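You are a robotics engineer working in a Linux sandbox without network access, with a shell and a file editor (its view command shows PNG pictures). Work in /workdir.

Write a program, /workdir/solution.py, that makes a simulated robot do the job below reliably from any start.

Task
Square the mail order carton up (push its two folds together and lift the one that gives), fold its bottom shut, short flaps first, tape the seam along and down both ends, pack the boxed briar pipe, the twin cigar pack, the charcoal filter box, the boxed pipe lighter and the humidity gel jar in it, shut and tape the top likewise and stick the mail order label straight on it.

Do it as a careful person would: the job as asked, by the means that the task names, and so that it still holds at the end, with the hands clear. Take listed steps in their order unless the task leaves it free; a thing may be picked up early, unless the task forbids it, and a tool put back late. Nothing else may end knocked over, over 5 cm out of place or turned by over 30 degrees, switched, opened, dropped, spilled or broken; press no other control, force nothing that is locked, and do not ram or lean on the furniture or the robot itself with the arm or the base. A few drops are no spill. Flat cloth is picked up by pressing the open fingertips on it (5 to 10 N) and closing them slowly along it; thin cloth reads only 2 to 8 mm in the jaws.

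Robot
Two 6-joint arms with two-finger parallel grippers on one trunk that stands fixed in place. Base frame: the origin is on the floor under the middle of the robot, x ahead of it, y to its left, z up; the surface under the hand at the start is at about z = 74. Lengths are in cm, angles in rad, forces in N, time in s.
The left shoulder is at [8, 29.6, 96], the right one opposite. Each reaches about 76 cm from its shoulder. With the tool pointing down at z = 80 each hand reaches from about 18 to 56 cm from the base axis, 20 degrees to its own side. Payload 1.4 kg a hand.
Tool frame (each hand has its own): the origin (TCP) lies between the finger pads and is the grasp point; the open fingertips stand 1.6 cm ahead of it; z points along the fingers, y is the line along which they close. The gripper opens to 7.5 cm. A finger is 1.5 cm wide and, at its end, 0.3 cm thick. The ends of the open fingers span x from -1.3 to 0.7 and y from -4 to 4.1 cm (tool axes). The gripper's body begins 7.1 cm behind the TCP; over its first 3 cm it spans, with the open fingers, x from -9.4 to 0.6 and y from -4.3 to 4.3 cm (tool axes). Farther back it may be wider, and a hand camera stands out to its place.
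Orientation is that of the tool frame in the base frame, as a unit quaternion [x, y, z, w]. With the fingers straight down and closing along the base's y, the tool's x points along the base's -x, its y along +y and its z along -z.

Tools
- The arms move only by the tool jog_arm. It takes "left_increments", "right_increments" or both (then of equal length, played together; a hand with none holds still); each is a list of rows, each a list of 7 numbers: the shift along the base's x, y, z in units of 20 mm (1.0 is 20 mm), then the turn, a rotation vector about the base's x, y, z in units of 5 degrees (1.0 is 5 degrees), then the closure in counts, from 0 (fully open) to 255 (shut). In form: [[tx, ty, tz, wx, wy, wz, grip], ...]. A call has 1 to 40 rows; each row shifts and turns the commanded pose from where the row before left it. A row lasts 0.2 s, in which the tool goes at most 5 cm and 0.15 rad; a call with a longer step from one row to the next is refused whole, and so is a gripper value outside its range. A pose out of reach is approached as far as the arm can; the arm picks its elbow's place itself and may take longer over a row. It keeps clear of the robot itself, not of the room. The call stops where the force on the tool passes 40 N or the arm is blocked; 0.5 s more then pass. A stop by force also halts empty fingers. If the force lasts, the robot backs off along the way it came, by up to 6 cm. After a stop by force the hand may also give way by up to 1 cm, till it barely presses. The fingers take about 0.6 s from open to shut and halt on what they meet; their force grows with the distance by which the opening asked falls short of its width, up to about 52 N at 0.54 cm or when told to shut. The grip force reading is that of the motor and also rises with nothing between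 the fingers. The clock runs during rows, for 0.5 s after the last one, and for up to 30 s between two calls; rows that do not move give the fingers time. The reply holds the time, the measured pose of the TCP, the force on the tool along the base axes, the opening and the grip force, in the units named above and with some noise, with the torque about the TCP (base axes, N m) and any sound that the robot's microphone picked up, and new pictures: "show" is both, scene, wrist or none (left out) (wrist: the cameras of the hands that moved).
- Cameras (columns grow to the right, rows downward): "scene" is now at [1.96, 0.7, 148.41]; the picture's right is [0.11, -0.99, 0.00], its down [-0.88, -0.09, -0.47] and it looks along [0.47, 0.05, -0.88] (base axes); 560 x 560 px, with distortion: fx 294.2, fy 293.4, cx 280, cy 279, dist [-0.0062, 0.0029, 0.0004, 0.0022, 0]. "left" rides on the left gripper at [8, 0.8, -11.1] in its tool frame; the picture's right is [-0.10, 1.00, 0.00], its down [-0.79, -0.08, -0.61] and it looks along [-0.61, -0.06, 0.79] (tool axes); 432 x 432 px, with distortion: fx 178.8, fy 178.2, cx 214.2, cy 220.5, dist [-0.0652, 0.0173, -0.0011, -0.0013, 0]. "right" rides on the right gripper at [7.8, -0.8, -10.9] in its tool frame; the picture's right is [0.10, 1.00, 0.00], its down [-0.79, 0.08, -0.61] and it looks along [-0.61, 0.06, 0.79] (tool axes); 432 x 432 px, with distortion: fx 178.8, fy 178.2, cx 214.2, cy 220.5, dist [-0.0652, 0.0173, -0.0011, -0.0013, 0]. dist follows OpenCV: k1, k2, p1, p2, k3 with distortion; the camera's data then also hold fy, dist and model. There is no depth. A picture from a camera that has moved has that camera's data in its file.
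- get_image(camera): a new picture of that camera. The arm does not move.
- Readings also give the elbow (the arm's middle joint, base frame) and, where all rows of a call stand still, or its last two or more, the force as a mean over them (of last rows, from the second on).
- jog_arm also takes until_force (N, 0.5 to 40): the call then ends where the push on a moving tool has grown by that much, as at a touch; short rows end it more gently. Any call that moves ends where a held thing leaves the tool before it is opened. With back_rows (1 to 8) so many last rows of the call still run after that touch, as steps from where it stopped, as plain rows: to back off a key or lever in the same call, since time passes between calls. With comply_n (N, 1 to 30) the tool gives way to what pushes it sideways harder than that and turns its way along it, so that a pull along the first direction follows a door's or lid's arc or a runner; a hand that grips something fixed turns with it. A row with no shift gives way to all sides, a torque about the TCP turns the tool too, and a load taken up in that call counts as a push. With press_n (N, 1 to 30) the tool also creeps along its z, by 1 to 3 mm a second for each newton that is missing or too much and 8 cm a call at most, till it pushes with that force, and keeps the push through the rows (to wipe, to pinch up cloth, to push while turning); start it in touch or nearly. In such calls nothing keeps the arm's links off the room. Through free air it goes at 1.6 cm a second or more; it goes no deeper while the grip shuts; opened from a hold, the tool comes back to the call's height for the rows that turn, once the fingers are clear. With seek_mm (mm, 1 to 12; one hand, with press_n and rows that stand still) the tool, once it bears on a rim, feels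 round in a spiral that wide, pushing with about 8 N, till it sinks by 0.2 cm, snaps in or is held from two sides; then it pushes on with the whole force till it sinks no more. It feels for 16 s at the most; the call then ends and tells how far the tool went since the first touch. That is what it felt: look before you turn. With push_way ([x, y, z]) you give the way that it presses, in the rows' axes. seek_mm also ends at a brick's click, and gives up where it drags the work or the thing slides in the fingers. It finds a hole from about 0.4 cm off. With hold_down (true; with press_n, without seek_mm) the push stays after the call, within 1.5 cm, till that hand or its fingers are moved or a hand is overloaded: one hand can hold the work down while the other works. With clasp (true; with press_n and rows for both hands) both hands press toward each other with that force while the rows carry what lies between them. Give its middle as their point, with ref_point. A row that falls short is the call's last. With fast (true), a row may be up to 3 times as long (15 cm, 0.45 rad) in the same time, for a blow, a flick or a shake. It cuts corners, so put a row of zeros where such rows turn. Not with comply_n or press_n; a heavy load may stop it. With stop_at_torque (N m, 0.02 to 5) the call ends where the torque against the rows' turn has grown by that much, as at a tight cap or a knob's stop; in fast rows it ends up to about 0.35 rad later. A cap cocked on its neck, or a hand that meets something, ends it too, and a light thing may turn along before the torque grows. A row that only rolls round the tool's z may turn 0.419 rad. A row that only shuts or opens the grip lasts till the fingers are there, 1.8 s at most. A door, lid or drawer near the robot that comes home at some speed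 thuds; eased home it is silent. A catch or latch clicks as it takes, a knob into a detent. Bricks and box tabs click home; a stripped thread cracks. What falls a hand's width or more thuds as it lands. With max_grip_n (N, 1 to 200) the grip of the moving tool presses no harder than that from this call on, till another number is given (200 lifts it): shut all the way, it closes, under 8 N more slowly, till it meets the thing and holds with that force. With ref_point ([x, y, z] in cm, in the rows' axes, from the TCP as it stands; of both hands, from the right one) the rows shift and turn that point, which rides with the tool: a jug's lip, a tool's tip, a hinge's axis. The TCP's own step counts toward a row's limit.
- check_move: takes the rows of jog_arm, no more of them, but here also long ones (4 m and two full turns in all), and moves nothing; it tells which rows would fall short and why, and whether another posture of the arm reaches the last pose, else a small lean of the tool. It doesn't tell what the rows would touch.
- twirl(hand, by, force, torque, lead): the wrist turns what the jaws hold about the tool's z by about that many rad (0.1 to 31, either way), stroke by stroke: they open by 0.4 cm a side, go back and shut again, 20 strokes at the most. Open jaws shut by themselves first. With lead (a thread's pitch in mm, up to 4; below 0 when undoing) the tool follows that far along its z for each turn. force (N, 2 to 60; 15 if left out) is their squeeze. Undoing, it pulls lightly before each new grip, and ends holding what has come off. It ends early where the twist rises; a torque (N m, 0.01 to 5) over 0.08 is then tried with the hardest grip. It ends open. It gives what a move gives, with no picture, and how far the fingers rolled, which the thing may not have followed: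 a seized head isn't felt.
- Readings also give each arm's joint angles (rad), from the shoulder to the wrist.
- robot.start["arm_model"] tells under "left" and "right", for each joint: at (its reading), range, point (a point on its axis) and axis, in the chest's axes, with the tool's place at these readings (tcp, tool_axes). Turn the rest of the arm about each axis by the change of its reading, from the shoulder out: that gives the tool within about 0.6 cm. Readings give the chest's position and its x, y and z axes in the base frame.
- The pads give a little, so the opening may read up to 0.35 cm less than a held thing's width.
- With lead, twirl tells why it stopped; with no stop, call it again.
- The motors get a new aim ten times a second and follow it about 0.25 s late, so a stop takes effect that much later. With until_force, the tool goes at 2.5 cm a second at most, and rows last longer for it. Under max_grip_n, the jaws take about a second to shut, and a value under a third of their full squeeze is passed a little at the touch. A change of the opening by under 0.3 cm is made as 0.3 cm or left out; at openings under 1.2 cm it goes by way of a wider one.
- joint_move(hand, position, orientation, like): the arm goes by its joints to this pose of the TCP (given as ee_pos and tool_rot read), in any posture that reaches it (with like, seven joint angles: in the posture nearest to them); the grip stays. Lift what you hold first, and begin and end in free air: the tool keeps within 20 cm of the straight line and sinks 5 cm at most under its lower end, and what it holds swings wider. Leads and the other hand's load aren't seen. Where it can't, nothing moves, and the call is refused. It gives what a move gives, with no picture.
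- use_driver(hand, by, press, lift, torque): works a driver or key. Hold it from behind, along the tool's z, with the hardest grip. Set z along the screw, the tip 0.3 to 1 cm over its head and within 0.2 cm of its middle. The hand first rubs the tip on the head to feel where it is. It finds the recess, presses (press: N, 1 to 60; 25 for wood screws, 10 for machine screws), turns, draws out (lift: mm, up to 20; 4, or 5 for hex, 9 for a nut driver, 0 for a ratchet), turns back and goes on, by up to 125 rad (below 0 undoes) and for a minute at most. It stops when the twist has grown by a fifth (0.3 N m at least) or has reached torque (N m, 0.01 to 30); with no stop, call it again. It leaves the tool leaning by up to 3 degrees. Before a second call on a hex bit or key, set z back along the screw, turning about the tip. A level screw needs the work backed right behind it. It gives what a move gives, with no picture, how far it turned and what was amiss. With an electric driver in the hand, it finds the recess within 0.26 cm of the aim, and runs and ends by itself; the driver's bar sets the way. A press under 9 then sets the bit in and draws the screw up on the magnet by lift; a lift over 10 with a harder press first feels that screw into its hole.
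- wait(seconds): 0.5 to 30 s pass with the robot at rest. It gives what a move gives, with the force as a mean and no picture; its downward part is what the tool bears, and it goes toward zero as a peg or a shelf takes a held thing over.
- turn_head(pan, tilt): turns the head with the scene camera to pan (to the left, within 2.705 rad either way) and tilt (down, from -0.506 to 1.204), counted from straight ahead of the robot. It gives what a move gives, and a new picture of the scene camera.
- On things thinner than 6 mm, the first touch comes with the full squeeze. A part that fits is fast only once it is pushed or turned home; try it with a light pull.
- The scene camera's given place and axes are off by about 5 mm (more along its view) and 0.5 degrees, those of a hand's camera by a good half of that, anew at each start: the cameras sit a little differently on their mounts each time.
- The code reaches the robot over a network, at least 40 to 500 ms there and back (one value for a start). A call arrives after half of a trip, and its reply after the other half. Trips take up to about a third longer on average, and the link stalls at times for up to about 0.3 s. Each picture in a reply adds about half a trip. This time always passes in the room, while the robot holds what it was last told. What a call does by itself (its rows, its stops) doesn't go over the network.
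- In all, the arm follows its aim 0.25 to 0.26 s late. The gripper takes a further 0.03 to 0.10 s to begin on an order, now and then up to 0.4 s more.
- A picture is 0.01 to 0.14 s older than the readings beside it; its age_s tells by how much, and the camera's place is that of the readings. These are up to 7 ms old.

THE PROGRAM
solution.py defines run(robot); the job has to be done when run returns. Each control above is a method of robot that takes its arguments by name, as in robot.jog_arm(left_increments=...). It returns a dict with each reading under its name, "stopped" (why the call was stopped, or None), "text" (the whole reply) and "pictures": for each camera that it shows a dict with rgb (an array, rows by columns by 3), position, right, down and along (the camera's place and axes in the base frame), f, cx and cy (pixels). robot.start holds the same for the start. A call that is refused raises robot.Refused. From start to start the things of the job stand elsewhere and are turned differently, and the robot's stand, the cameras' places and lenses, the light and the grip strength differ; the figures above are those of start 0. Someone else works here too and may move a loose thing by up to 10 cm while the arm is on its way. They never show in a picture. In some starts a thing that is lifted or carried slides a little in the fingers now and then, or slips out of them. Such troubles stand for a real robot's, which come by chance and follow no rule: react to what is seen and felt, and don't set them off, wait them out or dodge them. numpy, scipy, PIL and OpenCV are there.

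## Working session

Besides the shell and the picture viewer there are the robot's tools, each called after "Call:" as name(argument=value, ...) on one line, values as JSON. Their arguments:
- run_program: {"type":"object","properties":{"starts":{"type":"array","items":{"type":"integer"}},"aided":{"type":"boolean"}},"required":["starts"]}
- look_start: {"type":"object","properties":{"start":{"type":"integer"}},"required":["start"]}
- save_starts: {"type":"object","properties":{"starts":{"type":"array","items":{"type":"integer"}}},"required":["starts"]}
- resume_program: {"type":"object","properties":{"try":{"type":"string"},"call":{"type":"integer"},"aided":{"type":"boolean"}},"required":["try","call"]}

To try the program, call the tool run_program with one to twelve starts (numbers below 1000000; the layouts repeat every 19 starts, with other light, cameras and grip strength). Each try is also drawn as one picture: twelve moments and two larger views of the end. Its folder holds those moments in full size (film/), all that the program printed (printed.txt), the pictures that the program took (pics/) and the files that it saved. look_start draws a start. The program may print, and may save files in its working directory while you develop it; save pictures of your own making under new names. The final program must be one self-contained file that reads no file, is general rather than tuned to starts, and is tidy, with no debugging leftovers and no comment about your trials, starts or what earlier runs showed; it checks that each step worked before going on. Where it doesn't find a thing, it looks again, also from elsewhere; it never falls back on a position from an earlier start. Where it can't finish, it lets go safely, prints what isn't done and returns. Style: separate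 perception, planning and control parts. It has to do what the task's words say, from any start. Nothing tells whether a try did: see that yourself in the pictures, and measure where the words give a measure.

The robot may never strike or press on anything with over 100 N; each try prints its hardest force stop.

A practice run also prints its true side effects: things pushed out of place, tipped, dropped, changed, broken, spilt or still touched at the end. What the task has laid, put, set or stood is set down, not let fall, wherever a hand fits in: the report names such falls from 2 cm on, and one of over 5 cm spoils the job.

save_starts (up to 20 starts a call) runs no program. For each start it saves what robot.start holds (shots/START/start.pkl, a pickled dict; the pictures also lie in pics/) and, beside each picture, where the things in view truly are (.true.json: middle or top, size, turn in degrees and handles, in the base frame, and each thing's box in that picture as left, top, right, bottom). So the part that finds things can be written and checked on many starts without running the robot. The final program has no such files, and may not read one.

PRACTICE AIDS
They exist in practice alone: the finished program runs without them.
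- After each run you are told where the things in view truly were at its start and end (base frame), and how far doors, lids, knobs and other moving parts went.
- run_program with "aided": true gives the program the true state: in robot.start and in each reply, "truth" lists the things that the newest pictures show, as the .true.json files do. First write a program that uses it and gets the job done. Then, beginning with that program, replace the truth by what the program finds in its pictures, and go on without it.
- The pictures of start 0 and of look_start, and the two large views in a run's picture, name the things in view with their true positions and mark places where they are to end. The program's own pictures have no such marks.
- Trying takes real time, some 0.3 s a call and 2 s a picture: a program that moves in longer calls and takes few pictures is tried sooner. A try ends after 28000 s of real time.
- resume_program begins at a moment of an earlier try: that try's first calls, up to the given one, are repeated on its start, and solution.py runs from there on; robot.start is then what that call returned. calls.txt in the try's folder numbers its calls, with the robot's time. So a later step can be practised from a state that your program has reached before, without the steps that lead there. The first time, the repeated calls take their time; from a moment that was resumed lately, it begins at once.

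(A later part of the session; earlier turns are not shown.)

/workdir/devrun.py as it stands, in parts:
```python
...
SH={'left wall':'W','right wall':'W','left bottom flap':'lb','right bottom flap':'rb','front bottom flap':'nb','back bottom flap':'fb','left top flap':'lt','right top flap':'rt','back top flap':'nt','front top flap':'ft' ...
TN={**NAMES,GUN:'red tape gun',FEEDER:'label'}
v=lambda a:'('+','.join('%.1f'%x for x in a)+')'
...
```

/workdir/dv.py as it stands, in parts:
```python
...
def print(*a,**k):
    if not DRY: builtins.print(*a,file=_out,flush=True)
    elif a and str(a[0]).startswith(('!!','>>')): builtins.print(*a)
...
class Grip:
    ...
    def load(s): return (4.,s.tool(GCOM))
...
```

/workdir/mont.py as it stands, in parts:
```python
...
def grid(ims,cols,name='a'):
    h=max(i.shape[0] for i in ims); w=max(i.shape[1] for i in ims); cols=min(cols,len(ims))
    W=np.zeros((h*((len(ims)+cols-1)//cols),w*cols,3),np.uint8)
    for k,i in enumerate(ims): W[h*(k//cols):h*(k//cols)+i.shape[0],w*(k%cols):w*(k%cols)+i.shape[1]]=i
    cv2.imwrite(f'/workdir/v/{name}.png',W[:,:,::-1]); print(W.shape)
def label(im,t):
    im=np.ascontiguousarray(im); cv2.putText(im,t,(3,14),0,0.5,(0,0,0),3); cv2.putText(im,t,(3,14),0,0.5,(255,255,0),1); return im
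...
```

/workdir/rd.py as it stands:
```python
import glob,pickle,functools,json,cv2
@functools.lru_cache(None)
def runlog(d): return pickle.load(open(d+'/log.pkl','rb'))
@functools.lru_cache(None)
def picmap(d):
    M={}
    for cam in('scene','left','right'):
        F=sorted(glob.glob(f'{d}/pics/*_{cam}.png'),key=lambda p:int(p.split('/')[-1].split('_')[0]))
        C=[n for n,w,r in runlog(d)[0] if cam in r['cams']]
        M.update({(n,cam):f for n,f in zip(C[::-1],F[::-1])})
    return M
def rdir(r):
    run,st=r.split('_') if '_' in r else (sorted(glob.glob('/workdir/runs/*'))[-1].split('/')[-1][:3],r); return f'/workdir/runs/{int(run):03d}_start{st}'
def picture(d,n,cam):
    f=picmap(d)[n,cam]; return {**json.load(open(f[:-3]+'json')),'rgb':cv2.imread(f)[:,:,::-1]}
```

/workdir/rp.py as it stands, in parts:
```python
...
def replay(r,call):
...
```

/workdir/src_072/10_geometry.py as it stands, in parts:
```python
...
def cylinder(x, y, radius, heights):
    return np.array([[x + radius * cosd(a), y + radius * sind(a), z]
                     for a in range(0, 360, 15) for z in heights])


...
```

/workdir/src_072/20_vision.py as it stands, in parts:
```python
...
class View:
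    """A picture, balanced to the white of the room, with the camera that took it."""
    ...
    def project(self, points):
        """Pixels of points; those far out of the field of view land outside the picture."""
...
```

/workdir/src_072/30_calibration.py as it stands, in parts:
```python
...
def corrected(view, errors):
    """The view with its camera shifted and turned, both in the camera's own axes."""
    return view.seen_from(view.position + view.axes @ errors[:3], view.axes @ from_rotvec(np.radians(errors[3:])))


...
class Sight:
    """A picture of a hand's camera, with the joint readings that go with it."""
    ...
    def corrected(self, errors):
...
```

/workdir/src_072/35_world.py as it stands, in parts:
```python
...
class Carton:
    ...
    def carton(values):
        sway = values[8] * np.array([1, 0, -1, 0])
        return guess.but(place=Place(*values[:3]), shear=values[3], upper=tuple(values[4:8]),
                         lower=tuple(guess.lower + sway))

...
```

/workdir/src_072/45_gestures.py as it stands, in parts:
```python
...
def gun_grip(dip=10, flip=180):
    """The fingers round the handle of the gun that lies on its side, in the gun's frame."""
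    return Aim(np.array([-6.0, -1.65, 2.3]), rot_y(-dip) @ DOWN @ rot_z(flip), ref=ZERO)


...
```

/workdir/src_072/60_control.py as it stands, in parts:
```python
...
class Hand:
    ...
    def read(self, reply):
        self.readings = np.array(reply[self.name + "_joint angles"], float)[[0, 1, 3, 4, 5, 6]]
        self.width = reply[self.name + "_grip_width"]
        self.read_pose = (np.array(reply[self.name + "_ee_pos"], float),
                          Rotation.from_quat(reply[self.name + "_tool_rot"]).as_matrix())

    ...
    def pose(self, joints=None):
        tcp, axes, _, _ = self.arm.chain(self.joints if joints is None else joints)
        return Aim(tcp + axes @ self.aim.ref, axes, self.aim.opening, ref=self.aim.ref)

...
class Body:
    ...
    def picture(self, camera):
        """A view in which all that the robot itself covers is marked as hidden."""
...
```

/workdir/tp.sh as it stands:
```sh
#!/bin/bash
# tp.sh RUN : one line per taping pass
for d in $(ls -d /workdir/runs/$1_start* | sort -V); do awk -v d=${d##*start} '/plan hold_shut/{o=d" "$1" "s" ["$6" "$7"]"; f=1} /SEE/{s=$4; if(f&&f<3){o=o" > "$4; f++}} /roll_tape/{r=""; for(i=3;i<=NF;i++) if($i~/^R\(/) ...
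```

```bash
cd /workdir && ./tp.sh 072 | cut -c1-220; for s in 0 1 5 7 8 9 10 11 13 14 16 17; do echo $s $(grep -E "stand_up1(60|62|66)" runs/072_start$s/out.txt | cut -d' ' -f3- | tr '\n' '|' | tr -s ' '); done
```

```text
0 187 (42.7,-15.1,60.2) [28 0] > (42.6,-15.1,59.9) > (39.7,-15.5,57.2) (-.2,-.0,-.3) (-1.3,.6,-.2)r (-.2,-.0,-.2)r (-.2,.3,-.3)r (-.2,.0,.1)r (.1,-.2,.3)r (.7,1.3,1.8)s (-.1,-.3,-.4)
8 469 (49.2,-10.5,57.1) [20 10] > (49.2,-10.6,57.0) > (48.4,-10.7,58.7) (-.4,.1,.1) (-.2,.2,-.6)rs (.1,.0,-.0)r (-.6,.6,-.3)r (-.7,-.1,-.5)r (-.0,-1.4,-.5) (1.0,1.1,1.8)s (-.7,.0,-.5)
8 515 (48.5,-10.6,58.7) [20 0] > (48.5,-10.6,58.6) > (48.4,-10.7,58.8) (-.5,.1,.1) (-.2,.1,-.6)rs (-.2,.3,-.1)r (-.3,.6,-.2)r (-.5,.1,-.6)r (-.1,-1.5,-.7) (.9,1.1,1.8)s (-.6,.1,-.4)
8 561 (48.5,-10.6,58.8) [20 0] > (48.5,-10.6,58.7) > (48.5,-10.6,58.9) (-.5,.2,.2) (-.2,.0,-.5)rs (.0,.0,-.1)r (-.4,.5,-.3)r (-.7,-.1,-.7)r (-.1,-1.6,-.7) (1.0,1.1,1.8)s (-.6,.2,-.5)
8 607 (48.6,-10.6,58.9) [20 0] > (48.5,-10.6,58.8) > (48.5,-10.7,58.9) (-.8,.2,.2) (-.2,.1,-.4)rs (.0,-.1,.0)r (-.4,.5,-.2)r (-.8,.1,-.6)r (-.2,-1.4,-.7) (.9,1.0,1.9)s (-.8,.1,-.6)
13 157 (44.3,-8.8,62.5) [20 0] > (44.3,-8.8,62.5) > (41.3,-9.5,58.0) (-.3,-.1,-.2) (-.9,.2,-.2)r (-.9,-.0,-.3)r (-.4,.2,-.5)r (-.1,-.3,.1)r (.0,-.6,-.0)r (.5,1.0,1.7)s (-.1,-.4,-.3)
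14 387 (49.0,-7.6,61.6) [20 0] > (49.0,-7.6,61.6) > (48.5,-7.8,62.7) (-.2,.1,.1) (-.6,-.1,-.9) (-.6,.4,-.7) (1.5,-3.6,.1) (-.3,-.4,-.5) (.6,-1.1,-.1) (.9,.9,1.2) (-.4,-.3,-.5)
16 218 (44.8,-13.3,56.1) [28 0] > (44.8,-13.3,56.1) > (41.7,-13.1,51.5) (-.2,-.3,-.0) (-1.3,.5,-.4)r (-.9,-.1,-.4)r (-.6,.2,-.5)r (-.4,-.3,-.1)r (-.1,-.9,.1)r (.6,.5,1.5)s (-.3,-.2,-.2)
0 R(0.0,0.0,0.2) W63 |R(0.1,-0.1,0.2) fb-1 |R(-0.0,0.0,-0.0) ft-3 |R(0.1,0.1,0.2) |
1 R(0.0,0.1,-0.3) W64 |R(0.1,0.1,0.4) fb-1 |R(-0.2,-0.0,0.0) ft-2 |R(-0.1,-0.1,-0.1) |
5 R(-0.3,-0.0,0.1) W65 |R(-0.3,-0.3,2.6) W56 fb0 |R(-0.2,0.1,0.5) ft-3 |R(-0.3,-0.2,0.8) ft0 |
7 R(0.0,-0.2,-0.2) W64 |R(-0.1,-0.3,0.6) fb-3 |R(-0.1,-0.0,0.0) ft-3 |R(0.1,0.1,-0.2) |
8 R(0.0,0.1,-0.2) W65 |R(0.0,-0.1,0.7) fb-2 |R(-0.3,0.0,0.1) ft-2 |R(-0.1,0.0,0.0) |
9 R(0.1,0.1,-0.2) W64 |R(-0.3,-0.1,0.5) fb-2 |R(-0.1,-0.1,0.0) ft-2 |R(-0.4,-0.3,0.6) |R(0.4,0.1,0.8) |R(-0.3,-0.2,0.6) |
10 R(1.5,0.5,0.7) W64 |R(1.5,-0.1,1.0) W52 fb3 |R(1.3,0.3,1.0) W60 fb9 |R(-1.1,-0.1,1.0) nt6 |R(0.7,-0.0,1.0) W56 nt1 |
11 R(-0.0,-0.1,0.1) W64 |R(0.1,-0.1,0.4) fb-2 |R(0.0,0.1,0.3) ft-2 |R(0.1,-0.1,-0.2) |
13 R(1.6,1.1,0.7) W65 |R(1.4,0.6,0.4) W59 fb1 |R(1.7,0.9,0.8) W62 fb5 |R(-0.6,0.0,1.1) nt4 |R(0.1,0.1,1.0) W60 nt1 |R(0.2,-0.2,0.3) ft-2 |R(0.1,-0.3,-0.1) |
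14 R(0.0,0.0,-0.3) W64 |R(0.6,-0.5,1.1) W55 fb4 |R(-0.3,-0.6,1.0) |R(-0.1,-0.0,-0.5) ft-2 |R(-0.2,-0.1,-0.1) |
16 R(-0.1,0.1,0.0) W64 |R(0.2,0.1,0.5) fb-1 |R(-0.2,-0.1,-0.0) ft-2 |R(-0.2,-0.5,-0.5) |
17 R(0.0,0.0,0.2) W64 |R(0.1,0.0,0.1) |R(0.1,0.0,0.1) ft-2 |R(-0.0,-0.2,-0.1) |
```

```bash
cd /workdir && cat > tp.py <<'E'
import sys,glob,re
for f in sorted(glob.glob(f'runs/{sys.argv[1]}_start*/out.txt'),key=lambda f:int(re.search(r'start(\d+)',f)[1])):
    k=re.search(r'start(\d+)',f)[1]; cur=None
    for l in open(f):
        if 'plan hold_shut' in l: cur=[k,l.split()[0]]; n=0
        elif cur is not None:
            if 'SEE' in l and 0<n: cur.append(re.search(r'\(.*?\)',l)[0])
            elif 'roll_tape' in l or 'mount_edge' in l:
                n+='roll_tape' in l; m=re.search(r'R(\(.*?\))',l); h=l.split(')')[-1]; h=''.join(re.findall(r'\b(r*(?:ip|snap))',h)).replace('snap','s').replace('ip','')
                cur.append((m[1].replace('0.','.') if m and (n in(2,6) and 'roll' in l) else '|')+h)
                if n==8: print(*cur); cur=None
            elif 'PRINT' in l: print(*cur,'PRINT'); cur=None
E
python3 tp.py 072
```

```text
0 187 | (-1.3,.6,-.2)r |r |rr (39.2,-15.1,58.1) |rrr |r (.1,-.2,.3)r |s |
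0 426 | (-.0,.2,-.1)rrsr |r |rr (46.7,-13.5,49.8) |rrr |r (-.1,-.5,-.2)rsr |s |
1 188 | (-1.5,.7,-.4)r |r |rr (41.1,-8.9,61.9) |rrr |r (.1,-.3,.1)r |s |
1 408 | (-.2,.3,-.2)rsr |r |rr (44.9,-14.8,45.2) |rrr |r (.1,-1.0,-.2)rsr |rs |
5 215 | (-.6,.4,.0)r |r |rr (47.9,-9.9,54.8) |rrr |r (.1,-.5,.2)r |s |
5 436 | (-.5,.3,.1)rsr |r |rr (47.1,-9.1,61.1) |rrr |r (.1,-.5,.3)rsr |rs |
7 216 | (-.6,.1,-.2)r |r |rr (42.1,-9.3,60.5) |rrr |r (.3,-.5,.0)r |s |
7 438 | (-.3,.2,-.5)rrsr |r |rr (48.9,-8.2,60.5) |rrr |r (.3,-.8,-.0)rsr |s |
8 231 | (-.7,.6,-.1)r |r |rr (43.4,-11.2,54.3) |rrr |r (.5,-.7,.2)r |s |
8 469 | (-.2,.2,-.6)rsr |r |rr (48.4,-10.6,58.5) |rrr |r (-.0,-1.4,-.5) |s |
8 515 | (-.2,.1,-.6)rsr |rr |rr (48.5,-10.6,58.7) |rrr |r (-.1,-1.5,-.7) |s |
8 561 | (-.2,.0,-.5)rsr |rr |rr (48.5,-10.6,58.9) |rrr |r (-.1,-1.6,-.7) |s |
8 607 | (-.2,.1,-.4)rsr |r |rr (48.5,-10.6,58.9) |rrr |r (-.2,-1.4,-.7) |s |
9 167 | (-1.3,.4,-.0)r |r |rr (41.7,-8.8,61.8) |rrr |r (.0,-.2,.1)r |s |
9 391 | (-1.2,-.6,-.6)rsr |r |rr (45.8,-12.9,47.4) |rrr |r (-.5,-1.6,.1)rsr |rs |
11 169 | (-1.4,.7,-.1)r |r |rr (40.7,-9.3,54.8) |rrr |r (.4,-.5,.2)r |s |
11 390 | (-.6,.5,-.2)rsr |r |rr (46.1,-8.8,55.2) |rrr |r (.2,-.8,.2)rsr |s |
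13 157 | (-.9,.2,-.2)r |r |rr (41.4,-9.4,57.9) |rrr |r (.0,-.6,-.0)r |s |
13 394 | (-.2,.3,.2)rsr |r |rr (42.4,-15.5,41.4) |rrr |r (-.1,-.5,-.2)rsr |s |
14 165 | (-.4,.3,-.0)r |r |rr (45.6,-11.5,55.0) |rrr |r (.3,-.6,.1)r |s |
14 387 | (-.6,-.1,-.9) | | (48.5,-7.7,62.9) | | (.6,-1.1,-.1) | |
14 433 | (-.3,-.1,-.7)rsr |r |rr (48.6,-8.1,63.6) |rrr |r (.4,-.7,-.1)rsr |s |
16 218 | (-1.3,.5,-.4)r |r |rr (41.4,-12.7,52.2) |rrr |r (-.1,-.9,.1)r |s |
16 483 | (-.4,.1,-.2)rsr |r |rr (46.8,-14.3,49.7) |rrr |r (-.1,-1.5,-.3)rsr |s |
17 288 | (-.7,.5,-.3)r |r |rr (40.8,-9.9,55.7) |rrr |r (-.0,.0,-.1)r |s |
17 516 | (-.3,.3,-.3)rsr |r |rr (48.5,-6.6,61.3) |rrr |r (.4,-1.3,-.4)srsr |rs |
```

```bash
cd /workdir && grep PEER runs/072_start*/out.txt | sed 's/runs.072_start//; s/.out.txt//' | tr '\n' ' '; cat m.py; ls runs/072_start8 runs/072_start8/film
```

```text
0:490 PEER left 0:493 PEER right 1:472 PEER left 1:475 PEER right 11:469 PEER left 11:472 PEER right 13:459 PEER left 13:462 PEER right 14:512 PEER left 16:547 PEER left 16:550 PEER right 17:595 PEER left 5:516 PEER left 5:519 PEER right 7:517 PEER left 9:455 PEER left 9:458 PEER right #!/usr/bin/env python3
"""m.py crop scale cols  RUN_START:call[l|r],call.. ...   (crop 'x0,y0,x1,y1' or -)"""
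import sys,glob,cv2,numpy as np
from mont import grid,label
from rd import *
crop=sys.argv[1]; sc=float(sys.argv[2]); ims=[]
last=sorted(glob.glob('/workdir/runs/*'))[-1].split('/')[-1][:3]
for a in sys.argv[4:]:
    r,cs=a.split(':'); run,st=r.split('_') if '_' in r else (last,r); d=f'/workdir/runs/{int(run):03d}_start{st}'
    for c in cs.split(','):
        cam={'l':'left','r':'right'}.get(c[-1],'scene'); c=c.rstrip('lr')
        for n in (range(int(c.split('-')[0]),int(c.split('-')[1])+1) if '-' in c else [int(c)]):
            if (n,cam) not in picmap(d): continue
            im=cv2.imread(picmap(d)[n,cam])
            if crop!='-':
                x0,y0,x1,y1=map(int,crop.split(',')); im=im[y0:y1,x0:x1] if cam=='scene' else cv2.resize(im,(y1-y0,)*2,interpolation=cv2.INTER_AREA) if sc<1.5 else cv2.resize(im,(int((y1-y0)*sc),)*2,interpolation=cv2.INTER_AREA)
            if cam=='scene' or crop=='-' or sc<1.5: im=cv2.resize(im,None,fx=sc,fy=sc,interpolation=cv2.INTER_CUBIC if sc>1 else cv2.INTER_AREA)
            ims.append(label(im[:,:,::-1],f'{st}:{n}{cam[0]}'))
grid(ims,int(sys.argv[3]))
runs/072_start8:
calls.txt
ck0_0.pkl
ck10_384.pkl
ck11_403.pkl
ck12_461.pkl
ck1_19.pkl
ck2_114.pkl
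ck3_138.pkl
ck4_209.pkl
ck5_269.pkl
ck6_290.pkl
ck7_310.pkl
ck8_330.pkl
ck9_349.pkl
film
film.png
log.pkl
out.txt
pics
printed.txt
solution.py

runs/072_start8/film:
00_0s.png
01_439s.png
02_723s.png
03_887s.png
04_990s.png
05_1149s.png
06_1192s.png
07_1273s.png
08_1380s.png
09_1390s.png
10_1442s.png
11_1499s.png
```

```bash
cd /workdir && python3 m.py - 0.8 4 072_0:490l,493r 072_9:455l,458r 072_16:547l,550r 072_17:595l 072_14:512l
```

```text
(692, 1384, 3)
```

View /workdir/v/a.png

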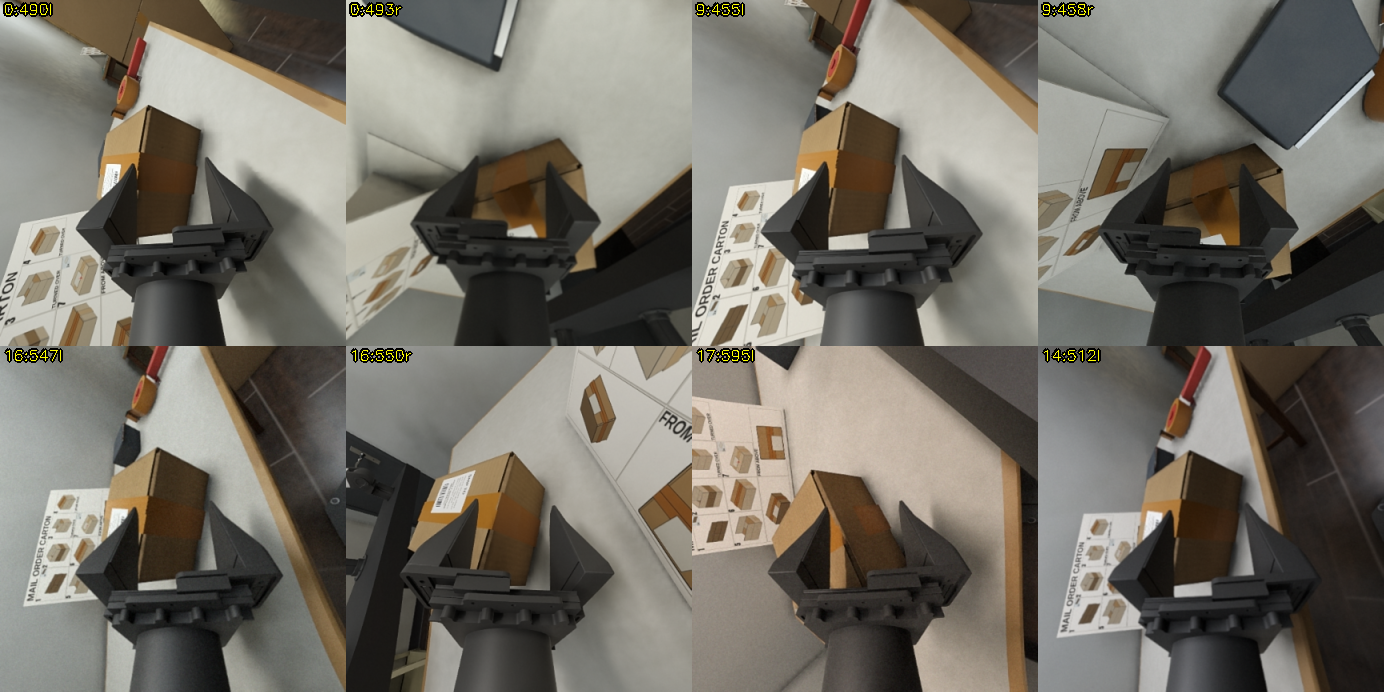

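```bash
cd /workdir && cat > tw.py <<'E'
"""unwarp end walls + top from the PEER pictures: tw.py RUN [starts]"""
import sys,glob,re,cv2
from rp import *
from mont import grid,label
from rd import *
print(open('rp.py').read())
E
python3 tw.py; cat rd.py; sed -n 1,237p src/20_vision.py | grep -n "def \|class "; cat src/30_calibration.py | sed -n 1,40p; grep -n "def shows_tape" -A14 src/25_things.py
```

```text
"""replay of perception states"""
import lib,sys
from lib import *
from rd import *
def states(r): return runlog(rdir(r))[1]
def replay(r,call):
    d=rdir(r); n,kind,nv,a,st=[s for s in runlog(d)[1] if s[0]==call][0]; D=pickle.loads(st); H=D.pop('hands')
    for h,x in H.items(): x.arm.shift=x.arm.shoulder-Arm(h).shoulder
    job=Job.__new__(Job); job.__dict__.update(D); b=job.body=Body.__new__(Body); b.hands,b.left,b.right=H,H[LEFT],H[RIGHT]
    L={k:x for k,w,x in runlog(d)[0]}; cams=[(k,L[k]['cams'][0]) for k in range(n-nv+1,n+1)]
    class R:
        def get_image(s,camera): return {'pictures':{camera:picture(d,[k for k,c in cams if c==camera][0],camera)}}
    b.robot=R(); return job,job.look(*[c for k,c in cams[1:]]),a,tru(L[cams[0][0]])

import glob,pickle,functools,json,cv2
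@functools.lru_cache(None)
def runlog(d): return pickle.load(open(d+'/log.pkl','rb'))
@functools.lru_cache(None)
def picmap(d):
    M={}
    for cam in('scene','left','right'):
        F=sorted(glob.glob(f'{d}/pics/*_{cam}.png'),key=lambda p:int(p.split('/')[-1].split('_')[0]))
        C=[n for n,w,r in runlog(d)[0] if cam in r['cams']]
        M.update({(n,cam):f for n,f in zip(C[::-1],F[::-1])})
    return M
def rdir(r):
    run,st=r.split('_') if '_' in r else (sorted(glob.glob('/workdir/runs/*'))[-1].split('/')[-1][:3],r); return f'/workdir/runs/{int(run):03d}_start{st}'
def picture(d,n,cam):
    f=picmap(d)[n,cam]; return {**json.load(open(f[:-3]+'json')),'rgb':cv2.imread(f)[:,:,::-1]}
23:class View:
26:    def __init__(self, picture):
40:    def white_of(rgb):
51:    def seen_from(self, position, axes):
56:    def mask(self, colour):
66:    def project(self, points):
78:    def on_level(self, pixels, z):
86:    def sample(image, pixels, outside=0.0):
92:    def silhouette(self, solids, border=0):
98:    def without(self, solids, border=0):
104:    def without_clutter(self, boxes, thing, colour):
112:    def without_balls(self, centres, radii):
119:    def visible(self, pixels):
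122:    def share(self, colour, points):
129:class Outline:
132:    def __init__(self, view, solids, colour, reach):
140:    def trace(view, solids):
141:        def flatten(points):
170:    def pixels(self, view, solids, shift=0.0):
174:    def match(self, view, solids, colour, reach):
183:        def at(values, k):
186:        def slope(k):
201:    def misses(self, view, solids):
206:class Fit:
212:def fit_outlines(model, guess, doubt, reaches=(12, 8, 5, 3, 2, 2), prior=None):
222:        def misses(trial):
# ======================================================================================
# Perception: calibration of the cameras and arms
# ======================================================================================

HEAD_DOUBT = (0.5, 0.5, 0.9, 0.5, 0.5, 0.5)
JOINT_DOUBT, SHIFT_DOUBT, MOUNT_DOUBT = (0.2, 0.25, 0.25, 2.5, 2.5, 2.5), (0.1,) * 3, (0.25, 0.25, 0.4, 0.28, 0.28, 0.28)
ARM_DOUBT = JOINT_DOUBT + SHIFT_DOUBT + MOUNT_DOUBT


def corrected(view, errors):
    """The view with its camera shifted and turned, both in the camera's own axes."""
    return view.seen_from(view.position + view.axes @ errors[:3], view.axes @ from_rotvec(np.radians(errors[3:])))


@functools.lru_cache(maxsize=None)
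def middle_postures(hand):
    arm = Arm(hand)
    joints, _ = arm.posture(arm.shoulder + rot_z(np.array([-30, 0, 30])) @ (36, 0, -11), np.array([DOWN] * 3))
    return joints, arm.chain(joints)[0].mean(0)


def calibrated_arm(hand, errors):
    """The readings are right on average in the middle of the arm's range; the wrist is off."""
    offsets = np.radians(errors[:6] + 0.31 * errors[4] * np.eye(6)[0])
    joints, middle = middle_postures(hand)
    return Arm(hand, offsets, middle - Arm(hand).chain(joints + offsets)[0].mean(0) + errors[6:9])


@dataclass
class Sight:
    """A picture of a hand's camera, with the joint readings that go with it."""
    hand: str
    view: View
    joints: np.ndarray

    def corrected(self, errors):
        arm = calibrated_arm(self.hand, errors)
        read_tcp, read_axes, _, _ = Arm(self.hand).chain(self.joints)
        tcp, axes, _, _ = arm.chain(self.joints + arm.offsets)
        change = axes @ read_axes.T
```

```bash
cd /workdir && cat > tw.py <<'E'
"""unwarp end walls from the PEER pictures: tw.py RUN"""
import sys,glob,re,cv2
from rp import *
from mont import grid,label
ims=[]
for f in sorted(glob.glob(f'runs/{sys.argv[1]}_start*/out.txt'),key=lambda f:int(re.search(r'start(\d+)',f)[1])):
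    d='/workdir/'+f[:-8]; k=re.search(r'start(\d+)',f)[1]; P={h:int(n) for n,h in re.findall(r'(\d+) PEER (\w+)',open(f).read())}
    if not P: continue
    W=pickle.load(open(glob.glob(d+'/ck15_*')[0],'rb'))[1]['world']; L={n:r for n,w,r in runlog(d)[0]}
    for h,n in P.items():
        q=np.array(L[n-1][h+'_joint angles'])[[0,1,3,4,5,6]]; pic=picture(d,n,h); V=Sight(h,View(pic),q).corrected(W.errors[h])
        s,x=np.mgrid[3:-10.6:-.1,-9:9:.1]; pts=np.stack([x,SIDE[h]*(12.8-np.maximum(s,0)),np.minimum(s,0)+.3],-1)
        px=V.project(W.carton.rim.put([pts.reshape(-1,3)])[0]).reshape(*s.shape,2).astype('f4')
        im=cv2.remap(np.ascontiguousarray(pic['rgb']),px[...,0],px[...,1],cv2.INTER_CUBIC); im=np.clip(im*(130/np.median(im[40:,:,0])),0,255).astype('u1'); ims.append(label(im,f'{k}{h[0]}'))
grid(ims,7)
E
python3 tw.py 072; grep -n "def shows_tape" -A14 src/*.py | cut -d- -f3-
```

```text
src/35_world.py:138:def shows_tape(view, rim):
    """Whether the seam has a stronger colour than the flaps beside it, all along."""
    def saturation(across, along):
        points, = rim.put([corners(across, along + np.array([-0.5, 0, 0.5]), (0.3,))])
        return np.median(view.sample(view.hsv, view.project(points))[:, 1])

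    return all(saturation((-1, 0, 1), along) > saturation((-6, -5, 5, 6), along) + 0.06 for along in np.linspace(-10, 10, 9))


def shows_inside(view, name, carton):
    """Whether a patch of a good's colour is seen through the carton's opening."""
    mouth = view.silhouette(carton.rim.put([corners((1 - WIDTH / 2, WIDTH / 2 - 1), (1 - LENGTH / 2, LENGTH / 2 - 1), (FLAP,))]))
    pixels = (view.mask(SHAPES[name].colour) * mouth * (1 - view.hidden)).sum()
    return pixels * (norm(view.position - carton.place.at()) / view.focal[0]) ** 2 > 14
Traceback (most recent call last):
  File "/workdir/tw.py", line 9, in <module>
    W=pickle.load(open(glob.glob(d+'/ck15_*')[0],'rb'))[1]['world']; L={n:r for n,w,r in runlog(d)[0]}
                       ~~~~~~~~~~~~~~~~~~~~~~^^^
IndexError: list index out of range
```

View /workdir/v/a.png

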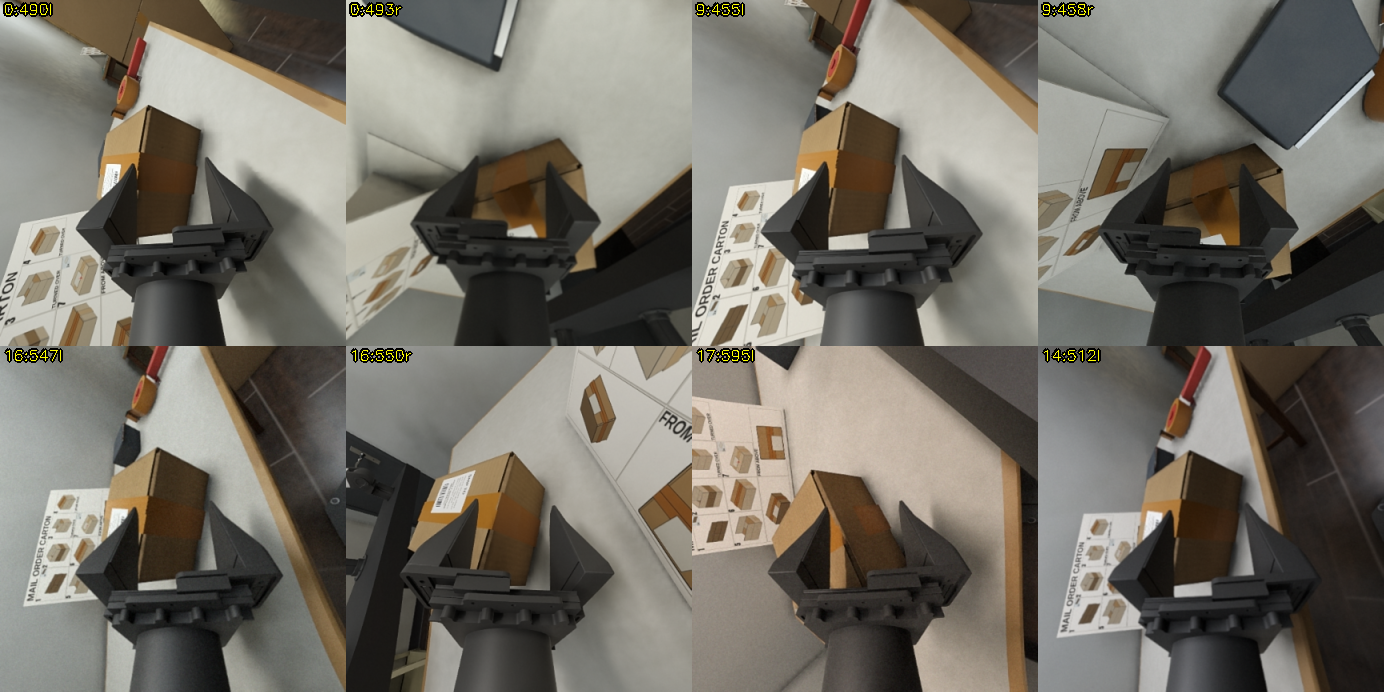

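```bash
cd /workdir && sed -i 's/ck15_/ck14_/' tw.py && python3 tw.py 072
```

```text
(408, 1260, 3)
```

View /workdir/v/a.png

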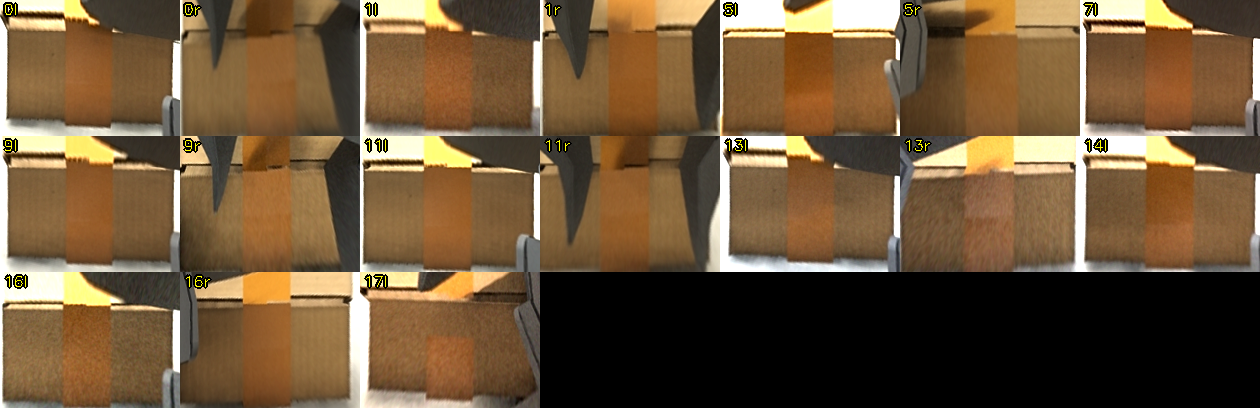

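```bash
cd /workdir && sed -n 1,128p src/20_vision.py | sed -n 4,22p; sed -n 206,237p src/20_vision.py; cat src/25_things.py | sed -n 4,180p
```

```text
# Ranges of hue, saturation and brightness, with the table's white as 1.
COLOURS = {
    "card": ((18, 48), (0.27, 1), (0.06, 9)),
    "tape": ((22, 44), (0.62, 1), (0.15, 9)),
    "red": ((-20, 14), (0.42, 1), (0.07, 9)),
    "gun": ((-20, 44), (0.5, 1), (0.15, 9)),
    "yellow": ((45, 66), (0.5, 1), (0.45, 9)),
    "green": ((68, 160), (0.25, 1), (0.06, 9)),
    "blue": ((205, 240), (0.15, 1), (0.12, 9)),
    "cream": ((-20, 62), (0.06, 0.6), (0.3, 9)),
    "ivory": ((-20, 62), (0.065, 0.31), (0.3, 9)),
    "dark": ((-60, 300), (0, 0.55), (0, 0.58)),
    "white": ((-60, 300), (0, 0.2), (0.58, 9)),
}

LETTERED = "red", "green", "blue", "yellow", "ivory"


class Fit:
    values: np.ndarray
    support: float
    spread: np.ndarray


def fit_outlines(model, guess, doubt, reaches=(12, 8, 5, 3, 2, 2), prior=None):
    """Fits the values of model(values) -> [(view, solids, colour)] to the views' edges.

    The fit's support is the share of the visible outline that lies on an edge.
    """
    values, doubt = np.array(guess, float), np.array(doubt, float)
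    prior = values.copy() if prior is None else prior
    for reach in reaches:
        outlines = [Outline(*term, reach) for term in model(values)]

        def misses(trial):
            return np.concatenate([line.misses(*term[:2]) for line, term in zip(outlines, model(trial))])

        miss = misses(values)
        slopes = np.stack([(misses(values + step) - miss) / 1e-3 for step in 1e-3 * np.diag(doubt)], 1)
        change, scale = np.zeros(len(values)), max(0.25 * reach, 0.5)
        for widen in (3, 2, 1.5, 1, 1):
            weights = 1 / (1 + ((miss + slopes @ change) / (scale * widen)) ** 2) ** 2 / (2 * scale) ** 2
            normal = slopes.T @ (slopes * weights[:, None]) + np.eye(len(values))
            change = -np.linalg.solve(normal, slopes.T @ (weights * miss) + (values - prior) / doubt)
        values += change * doubt
    hits = (np.abs(misses(values)) < 1.2).sum()
    return Fit(values, hits / max(sum(line.count for line in outlines), 12),
               np.sqrt(np.diag(np.linalg.inv(normal))) * doubt)



LENGTH, WIDTH, WALL, FLAP, BOARD = 25.0, 17.0, 10.1, 8.6, 0.35
TABLE_SIZE, TABLE_RIM = np.array([70.0, 130.0]), 1.4
LABEL_LENGTH, LABEL_WIDTH, FEEDER_HEIGHT = 11.4, 7.6, 7.5
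PLATE = corners((-20, 15), (-42, 42), (87.5, 89))
TRUNK = [corners((-20, 16.5), (-43, 43), (70, 90)), corners((-7, -0.3), (-3.5, 3.5), (90, 150)),
         corners((1, 11), (25, 35), (90, 98)), corners((1, 11), (-35, -25), (90, 98))]
TABLE_TOP = corners(*[(-half, half) for half in TABLE_SIZE / 2 - TABLE_RIM], (0,))
LABEL = corners((-LABEL_LENGTH / 2, LABEL_LENGTH / 2), (-LABEL_WIDTH / 2, LABEL_WIDTH / 2), (0,))
PIPE, CIGARS, FILTERS, LIGHTER, JAR = GOODS = "pipe box", "cigar pack", "filter box", "lighter box", "gel jar"
FLAT, GUN, FEEDER, LEAFLET = "flat carton", "tape gun", "label feeder", "leaflet"


def tube_solids(shear=90.0, upper=(0, 0, 0, 0), lower=(0, 0, 0, 0)):
    """The carton's boards about its middle, the tube along z and the long walls along y.

    The flaps' bends are listed for the near, right, far and left wall.
    """
    skew = WIDTH / 2 * np.array([sind(shear), -cosd(shear), 0])
    folds = [LENGTH / 2 * a * Y + b * skew for a, b in ((1, -1), (-1, -1), (-1, 1), (1, 1))]
    solids = []
    for k in range(4):
        start, end = folds[k], folds[(k + 1) % 4]
        along, length = unit(end - start), norm(end - start)
        out = np.array([along[1], -along[0], 0])
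        solids.append(start + corners((0, length), (0, BOARD), (-WALL / 2, WALL / 2)) @ [along, out, Z])
        for up, bend in ((Z, upper[k]), (-Z, lower[k])):
            hinge = start + BOARD / 2 * out + (WALL / 2 - 0.4 * (k % 2)) * up
            axes = [along, cosd(bend) * out + sind(bend) * up, cosd(bend) * up - sind(bend) * out]
            solids.append(hinge + corners((0.3, length - 0.3), (-BOARD / 2, BOARD / 2), (0, FLAP)) @ axes)
    return solids


def lying_solids(shear, upper=(0, 0, 0, 0), lower=(0, 0, 0, 0)):
    """The carton lying on its near wall, about that wall's middle, its upper flaps toward -x."""
    lift = np.array([0, -WIDTH / 2 * cosd(shear), BOARD + WIDTH / 2 * sind(shear)])
    return [solid @ rot_y(-90).T + lift for solid in tube_solids(shear, upper, lower)]


def probes(xs, ys, zs, gap=1.0):
    """Points on a box's top, and pairs of points round it of which one shows what is beside it."""
    def spread(span, inset):
        return np.linspace(span[0] + inset, span[1] - inset, 5)

    ring = [(x, y) for x in spread(xs, gap) for y in (ys[0] - gap, ys[1] + gap)]
    ring += [(x, y) for y in spread(ys, gap) for x in (xs[0] - gap, xs[1] + gap)]
    return (corners(spread(xs, gap / 2), spread(ys, gap / 2), zs[1:]),
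            np.array([[(x, y, z) for z in zs] for x, y in ring]))


@dataclass
class Shape:
    """How a thing looks: solids of one colour, its bounds and the probes that find it."""
    colour: str
    solids: list
    bounds: list
    inside: np.ndarray
    outside: np.ndarray
    period: float = 360.0
    step: float = 1.0

    @property
    def size(self):
        return np.ptp(np.vstack(self.bounds), axis=0)

    @classmethod
    def box(cls, colour, length, width, height, **changes):
        spans = (-length / 2, length / 2), (-width / 2, width / 2), (0, height)
        return replace(cls(colour, [corners(*spans)], [corners(*spans)], *probes(*spans), 180.0), **changes)

    @classmethod
    def flat_carton(cls):
        spans = (-13.6, 13.6), (-LENGTH / 2 - WIDTH, LENGTH / 2), (0, 1.2)
        sheets = list(np.reshape(lying_solids(2.2), (4, -1, 3)))
        return cls("card", sheets, [corners(*spans)], *probes(*spans, gap=2.0), 180.0, 2.0)

    @classmethod
    def gun(cls):
        handle = (-15.3, -3.6), (-2.65, -0.65), (1.4, 4.4)
        bounds = [corners(*handle), corners((-1.8, 9), (-4.5, 6.3), (0, 5.8)), corners((9, 15.4), (-6.3, -2), (0, 5.8))]
        inside, outside = probes(*handle, gap=1.4)
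        return cls("gun", [cylinder(3.6, 0.9, 5.4, (0.5, 5.3)), corners(*handle)], bounds,
                   np.vstack([inside, cylinder(3.6, 0.9, 4.6, (5.3,))]),
                   np.vstack([outside, cylinder(3.6, 0.9, 6.6, (0, 5.3)).reshape(-1, 2, 3)]))

    @classmethod
    def feeder(cls):
        """About the middle of the label, which hangs over the feeder's front."""
        body = (-2.3, 8.5), (-5.8, 5.8), (0, FEEDER_HEIGHT)
        margins = np.vstack([corners((0, 2, 4, 6), (-4.8, 4.8), body[2][1:]), corners((7,), (-4, 0, 4), body[2][1:])])
        paper = corners((-1, 1, 3, 4.8), (-3, 0, 3), body[2][1:] * 2).reshape(-1, 2, 3)
        return cls("dark", [corners(*body)], [corners((-5.7, 8.5), (-6, 6), body[2])], margins,
                   np.vstack([paper, probes(*body, gap=1.5)[1]]), 180.0)

    @classmethod
    def leaflet(cls):
        """It leans back and shows three rows of brown drawings."""
        drawings = [(23, y) for y in (15.5, 5.2, -5.2, -15.5)] + [(14, y) for y in (15.3, 5, -5)] + [(6.5, 10), (6.5, -10)]
        blanks = [(up, y) for up in (23, 14) for y in (10.3, 0, -10.3)] + [(14, -15.5), (6, 0), (6, 18), (6, -18)]
        blanks += [(19, y) for y in (15.5, 5.2, -5.2, -15.5)] + [(10, 12), (10, -12), (0.5, 10), (0.5, -10)]

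        def on_face(spots):
            return np.array([[(up * sind(25) - 9.6, y + aside, up * cosd(25)) for aside in (-1, 1)] for up, y in spots])

        sheet = corners((0, 6), (-21, 21), (0, 29.5)) @ rot_y(25).T - 9.6 * X
        return cls("cream", [sheet[:4]], [sheet], on_face(drawings).reshape(-1, 3), on_face(blanks), 45.0)


SHAPES = {
    FLAT: Shape.flat_carton(),
    GUN: Shape.gun(),
    FEEDER: Shape.feeder(),
    PIPE: Shape.box("green", 14.0, 4.8, 3.8),
    JAR: Shape.box("yellow", 4.9, 4.9, 3.9, solids=[cylinder(0, 0, 2.45, (2.9, 3.9))], period=10.0),
    FILTERS: Shape.box("blue", 7.0, 4.5, 3.5),
    LIGHTER: Shape.box("red", 6.5, 4.2, 2.8),
    LEAFLET: Shape.leaflet(),
    CIGARS: Shape.box("ivory", 14.0, 4.4, 2.6),
}


def outline_terms(view, name, place):
    terms = [(view, place.put(SHAPES[name].solids), SHAPES[name].colour)]
    return terms + [(view, place.put([LABEL + FEEDER_HEIGHT * Z]), "white")] * (name == FEEDER)


def find_table(view):
    """The table by its white top and its thin wooden rim."""
    def boxed(image, grow):
        return cv2.boxFilter(image, -1, tuple(int(size) + grow for size in TABLE_SIZE[::-1]), normalize=False,
                             borderType=cv2.BORDER_CONSTANT)

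    xs, ys = np.meshgrid(np.arange(-20, 125.0), np.arange(-125, 125.0), indexing="ij")
    guesses = []
    for yaw in np.arange(-60, 60, 1.5):
        points = np.stack([xs, ys, 0 * xs + TABLE_Z], -1) @ rot_z(yaw).T
        pixels = view.project(points)
        wood, white = (view.sample(view.mask(colour) * (1 - view.hidden), pixels) for colour in ("cream", "white"))
        rim = cv2.morphologyEx(wood, cv2.MORPH_TOPHAT, np.ones((5, 5))) * cv2.dilate(white, np.ones((5, 5)))
        scores = boxed(rim, 3) - boxed(rim, -5) + 0.03 * boxed(white, -3)
        guesses.append((scores.max(), *points.reshape(-1, 3)[scores.argmax(), :2], yaw))
    fit = fit_outlines(lambda values: [(view, Place(*values).put([TABLE_TOP]), "white")], max(guesses)[1:], (3, 3, 3))
    return Place(*fit.values) if fit.support > 0.35 else None


def find_thing(view, name, table, known=(), near=None):
    """The rough place of a thing. Searches the table, or the surroundings of `near`, but not what the known solids cover."""
    shape = SHAPES[name]
    free = 1 - view.without(known).hidden
    evidence = (2 * view.mask(shape.colour) - 1) * free - 0.3 * (1 - free)
    spots, = table.put([corners(*(np.arange(-half, half, shape.step) for half in TABLE_SIZE / 2 - 2), (0,))])
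    if near is not None:
        spots = spots[norm(spots - near.at()) < 16] + (near.z - TABLE_Z) * Z

    def seen(points, yaw):
        places = spots[:, None] + points.reshape(-1, 3) @ rot_z(yaw).T
        return view.sample(evidence, view.project(places), -0.3).reshape(len(spots), *points.shape[:-1])

    spots = spots[np.argsort(-seen(shape.inside, table.yaw).mean(1))[:400]]
    yaws = table.yaw + np.arange(-shape.period / 2, shape.period / 2, 7.5)
    scores = np.array([seen(shape.inside, yaw).mean(1) - seen(shape.outside, yaw).min(2).mean(1) for yaw in yaws]) / 2
    turned, spot = np.unravel_index(scores.argmax(), scores.shape)
    return Place(*spots[spot, :2], yaws[turned], spots[spot, 2]) if scores.max() > 0.35 else None


def fit_thing(views, name, guess, others):
    """The place of a thing that lies within about 2 cm of the guess, among other boxes."""
    shape = SHAPES[name]
    views = [view.without_clutter(others, guess.put(shape.bounds), shape.colour) for view in views]
    widest = min(2 * view.focal[0] / norm(view.position - guess.at()) for view in views)
    fit = fit_outlines(lambda values: [term for view in views for term in outline_terms(view, name, Place(*values, guess.z))],
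                       [*guess], (2, 2, 15), [reach for reach in (18, 13, 9) if reach < widest] + [6, 4, 3, 2, 2])
    place = Place(*fit.values, guess.z)
    coloured = name in GOODS and any(view.share(shape.colour, *place.put([shape.inside])) > 0.85 for view in views)
    return place if fit.support > (0.2 if coloured else 0.45) and fit.spread[:2].max() < 0.6 else None
```

```bash
cd /workdir && cat > tg.py <<'E'
"""gun overlay: tg.py RUN_START:call,.."""
from rp import *
from mont import grid,label
ims=[]
for a in sys.argv[1:]:
    r,cs=a.split(':')
    for c in cs.split(','):
        job,views,_,T=replay(r,int(c)); V=views[0]; H=job.body.right; p=H.pose(); g=gun_grip()
        def w(x): return p.tcp+((x-g.tcp)@g.axes)@p.axes.T
        im=picture(rdir(r),int(c),'scene')['rgb']; S=3; cx,cy=V.project(w(np.array([[3.,0,2.9]])))[0].astype(int); x0,y0=cx-70,cy-70
        im=cv2.resize(np.ascontiguousarray(im[y0:y0+140,x0:x0+140]),None,fx=S,fy=S,interpolation=cv2.INTER_CUBIC)
        for s in SHAPES[GUN].solids+[cylinder(14.15,-5.1,1.2,(0.4,5.4))]:
            cv2.polylines(im,[cv2.convexHull(((V.project(w(s))-(x0,y0)+.5)*S).astype('i4'))],True,(0,255,255),1)
        ims.append(label(im,f'{r}:{c}'))
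        t=T.get('red tape gun')
        if t: print(r,c,'true-model centre in gun frame',np.round((np.array(t['centre'])-w(np.array([0,0,2.9])))@p.axes@g.axes.T,1),{k:x for k,x in t.items() if k not in('centre','name')})
grid(ims,3)
E
python3 tg.py 072_8:479,486 072_17:533 072_14:397,404 072_7:455 2>&1 | tail -12; grep -h "SEE" runs/072_start{17,14,7}/out.txt | grep "\[89\|\[90" | cut -d' ' -f1 | tr '\n' ' '
```

```text
072_8 479 true-model centre in gun frame [ 0.3 -0.2  0.6] {'size': [30.7, 12.5, 5.8], 'yaw': 147.0, 'tilt': 90, 'foot_top_z': [81.7, 112.6], 'handles': [[65.2, -21.8, 106.5]]}
072_8 486 true-model centre in gun frame [-0.  -0.   0.8] {'size': [30.7, 12.5, 5.8], 'yaw': -29.0, 'tilt': 90, 'foot_top_z': [84.2, 116.8], 'handles': [[49.6, -12.4, 109.4]]}
072_17 533 true-model centre in gun frame [-0.6  0.2  0.7] {'size': [30.7, 12.5, 5.8], 'yaw': -31.0, 'tilt': 89, 'foot_top_z': [84.3, 116.5], 'handles': [[49.9, -8.2, 109.4]]}
072_14 397 true-model centre in gun frame [-0.4 -0.5 -2.9] {'size': [30.7, 12.5, 5.8], 'yaw': 66.0, 'tilt': 108, 'foot_top_z': [82.0, 113.4], 'handles': [[65.9, -16.7, 106.7]]}
072_14 404 true-model centre in gun frame [-0.7 -0.  -2.9] {'size': [30.7, 12.5, 5.8], 'yaw': 39.0, 'tilt': 108, 'foot_top_z': [84.3, 116.8], 'handles': [[50.4, -8.4, 109.0]]}
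072_7 455 true-model centre in gun frame [-0.4  0.   0.6] {'size': [30.7, 12.5, 5.8], 'yaw': -29.0, 'tilt': 90, 'foot_top_z': [84.3, 116.5], 'handles': [[50.2, -9.7, 109.4]]}
(840, 1260, 3)
298 300 307 326 330 526 533 552 557 561 573 584 175 177 184 202 206 397 404 443 450 468 482 493 226 228 235 253 257 448 455 473 487 498 
```

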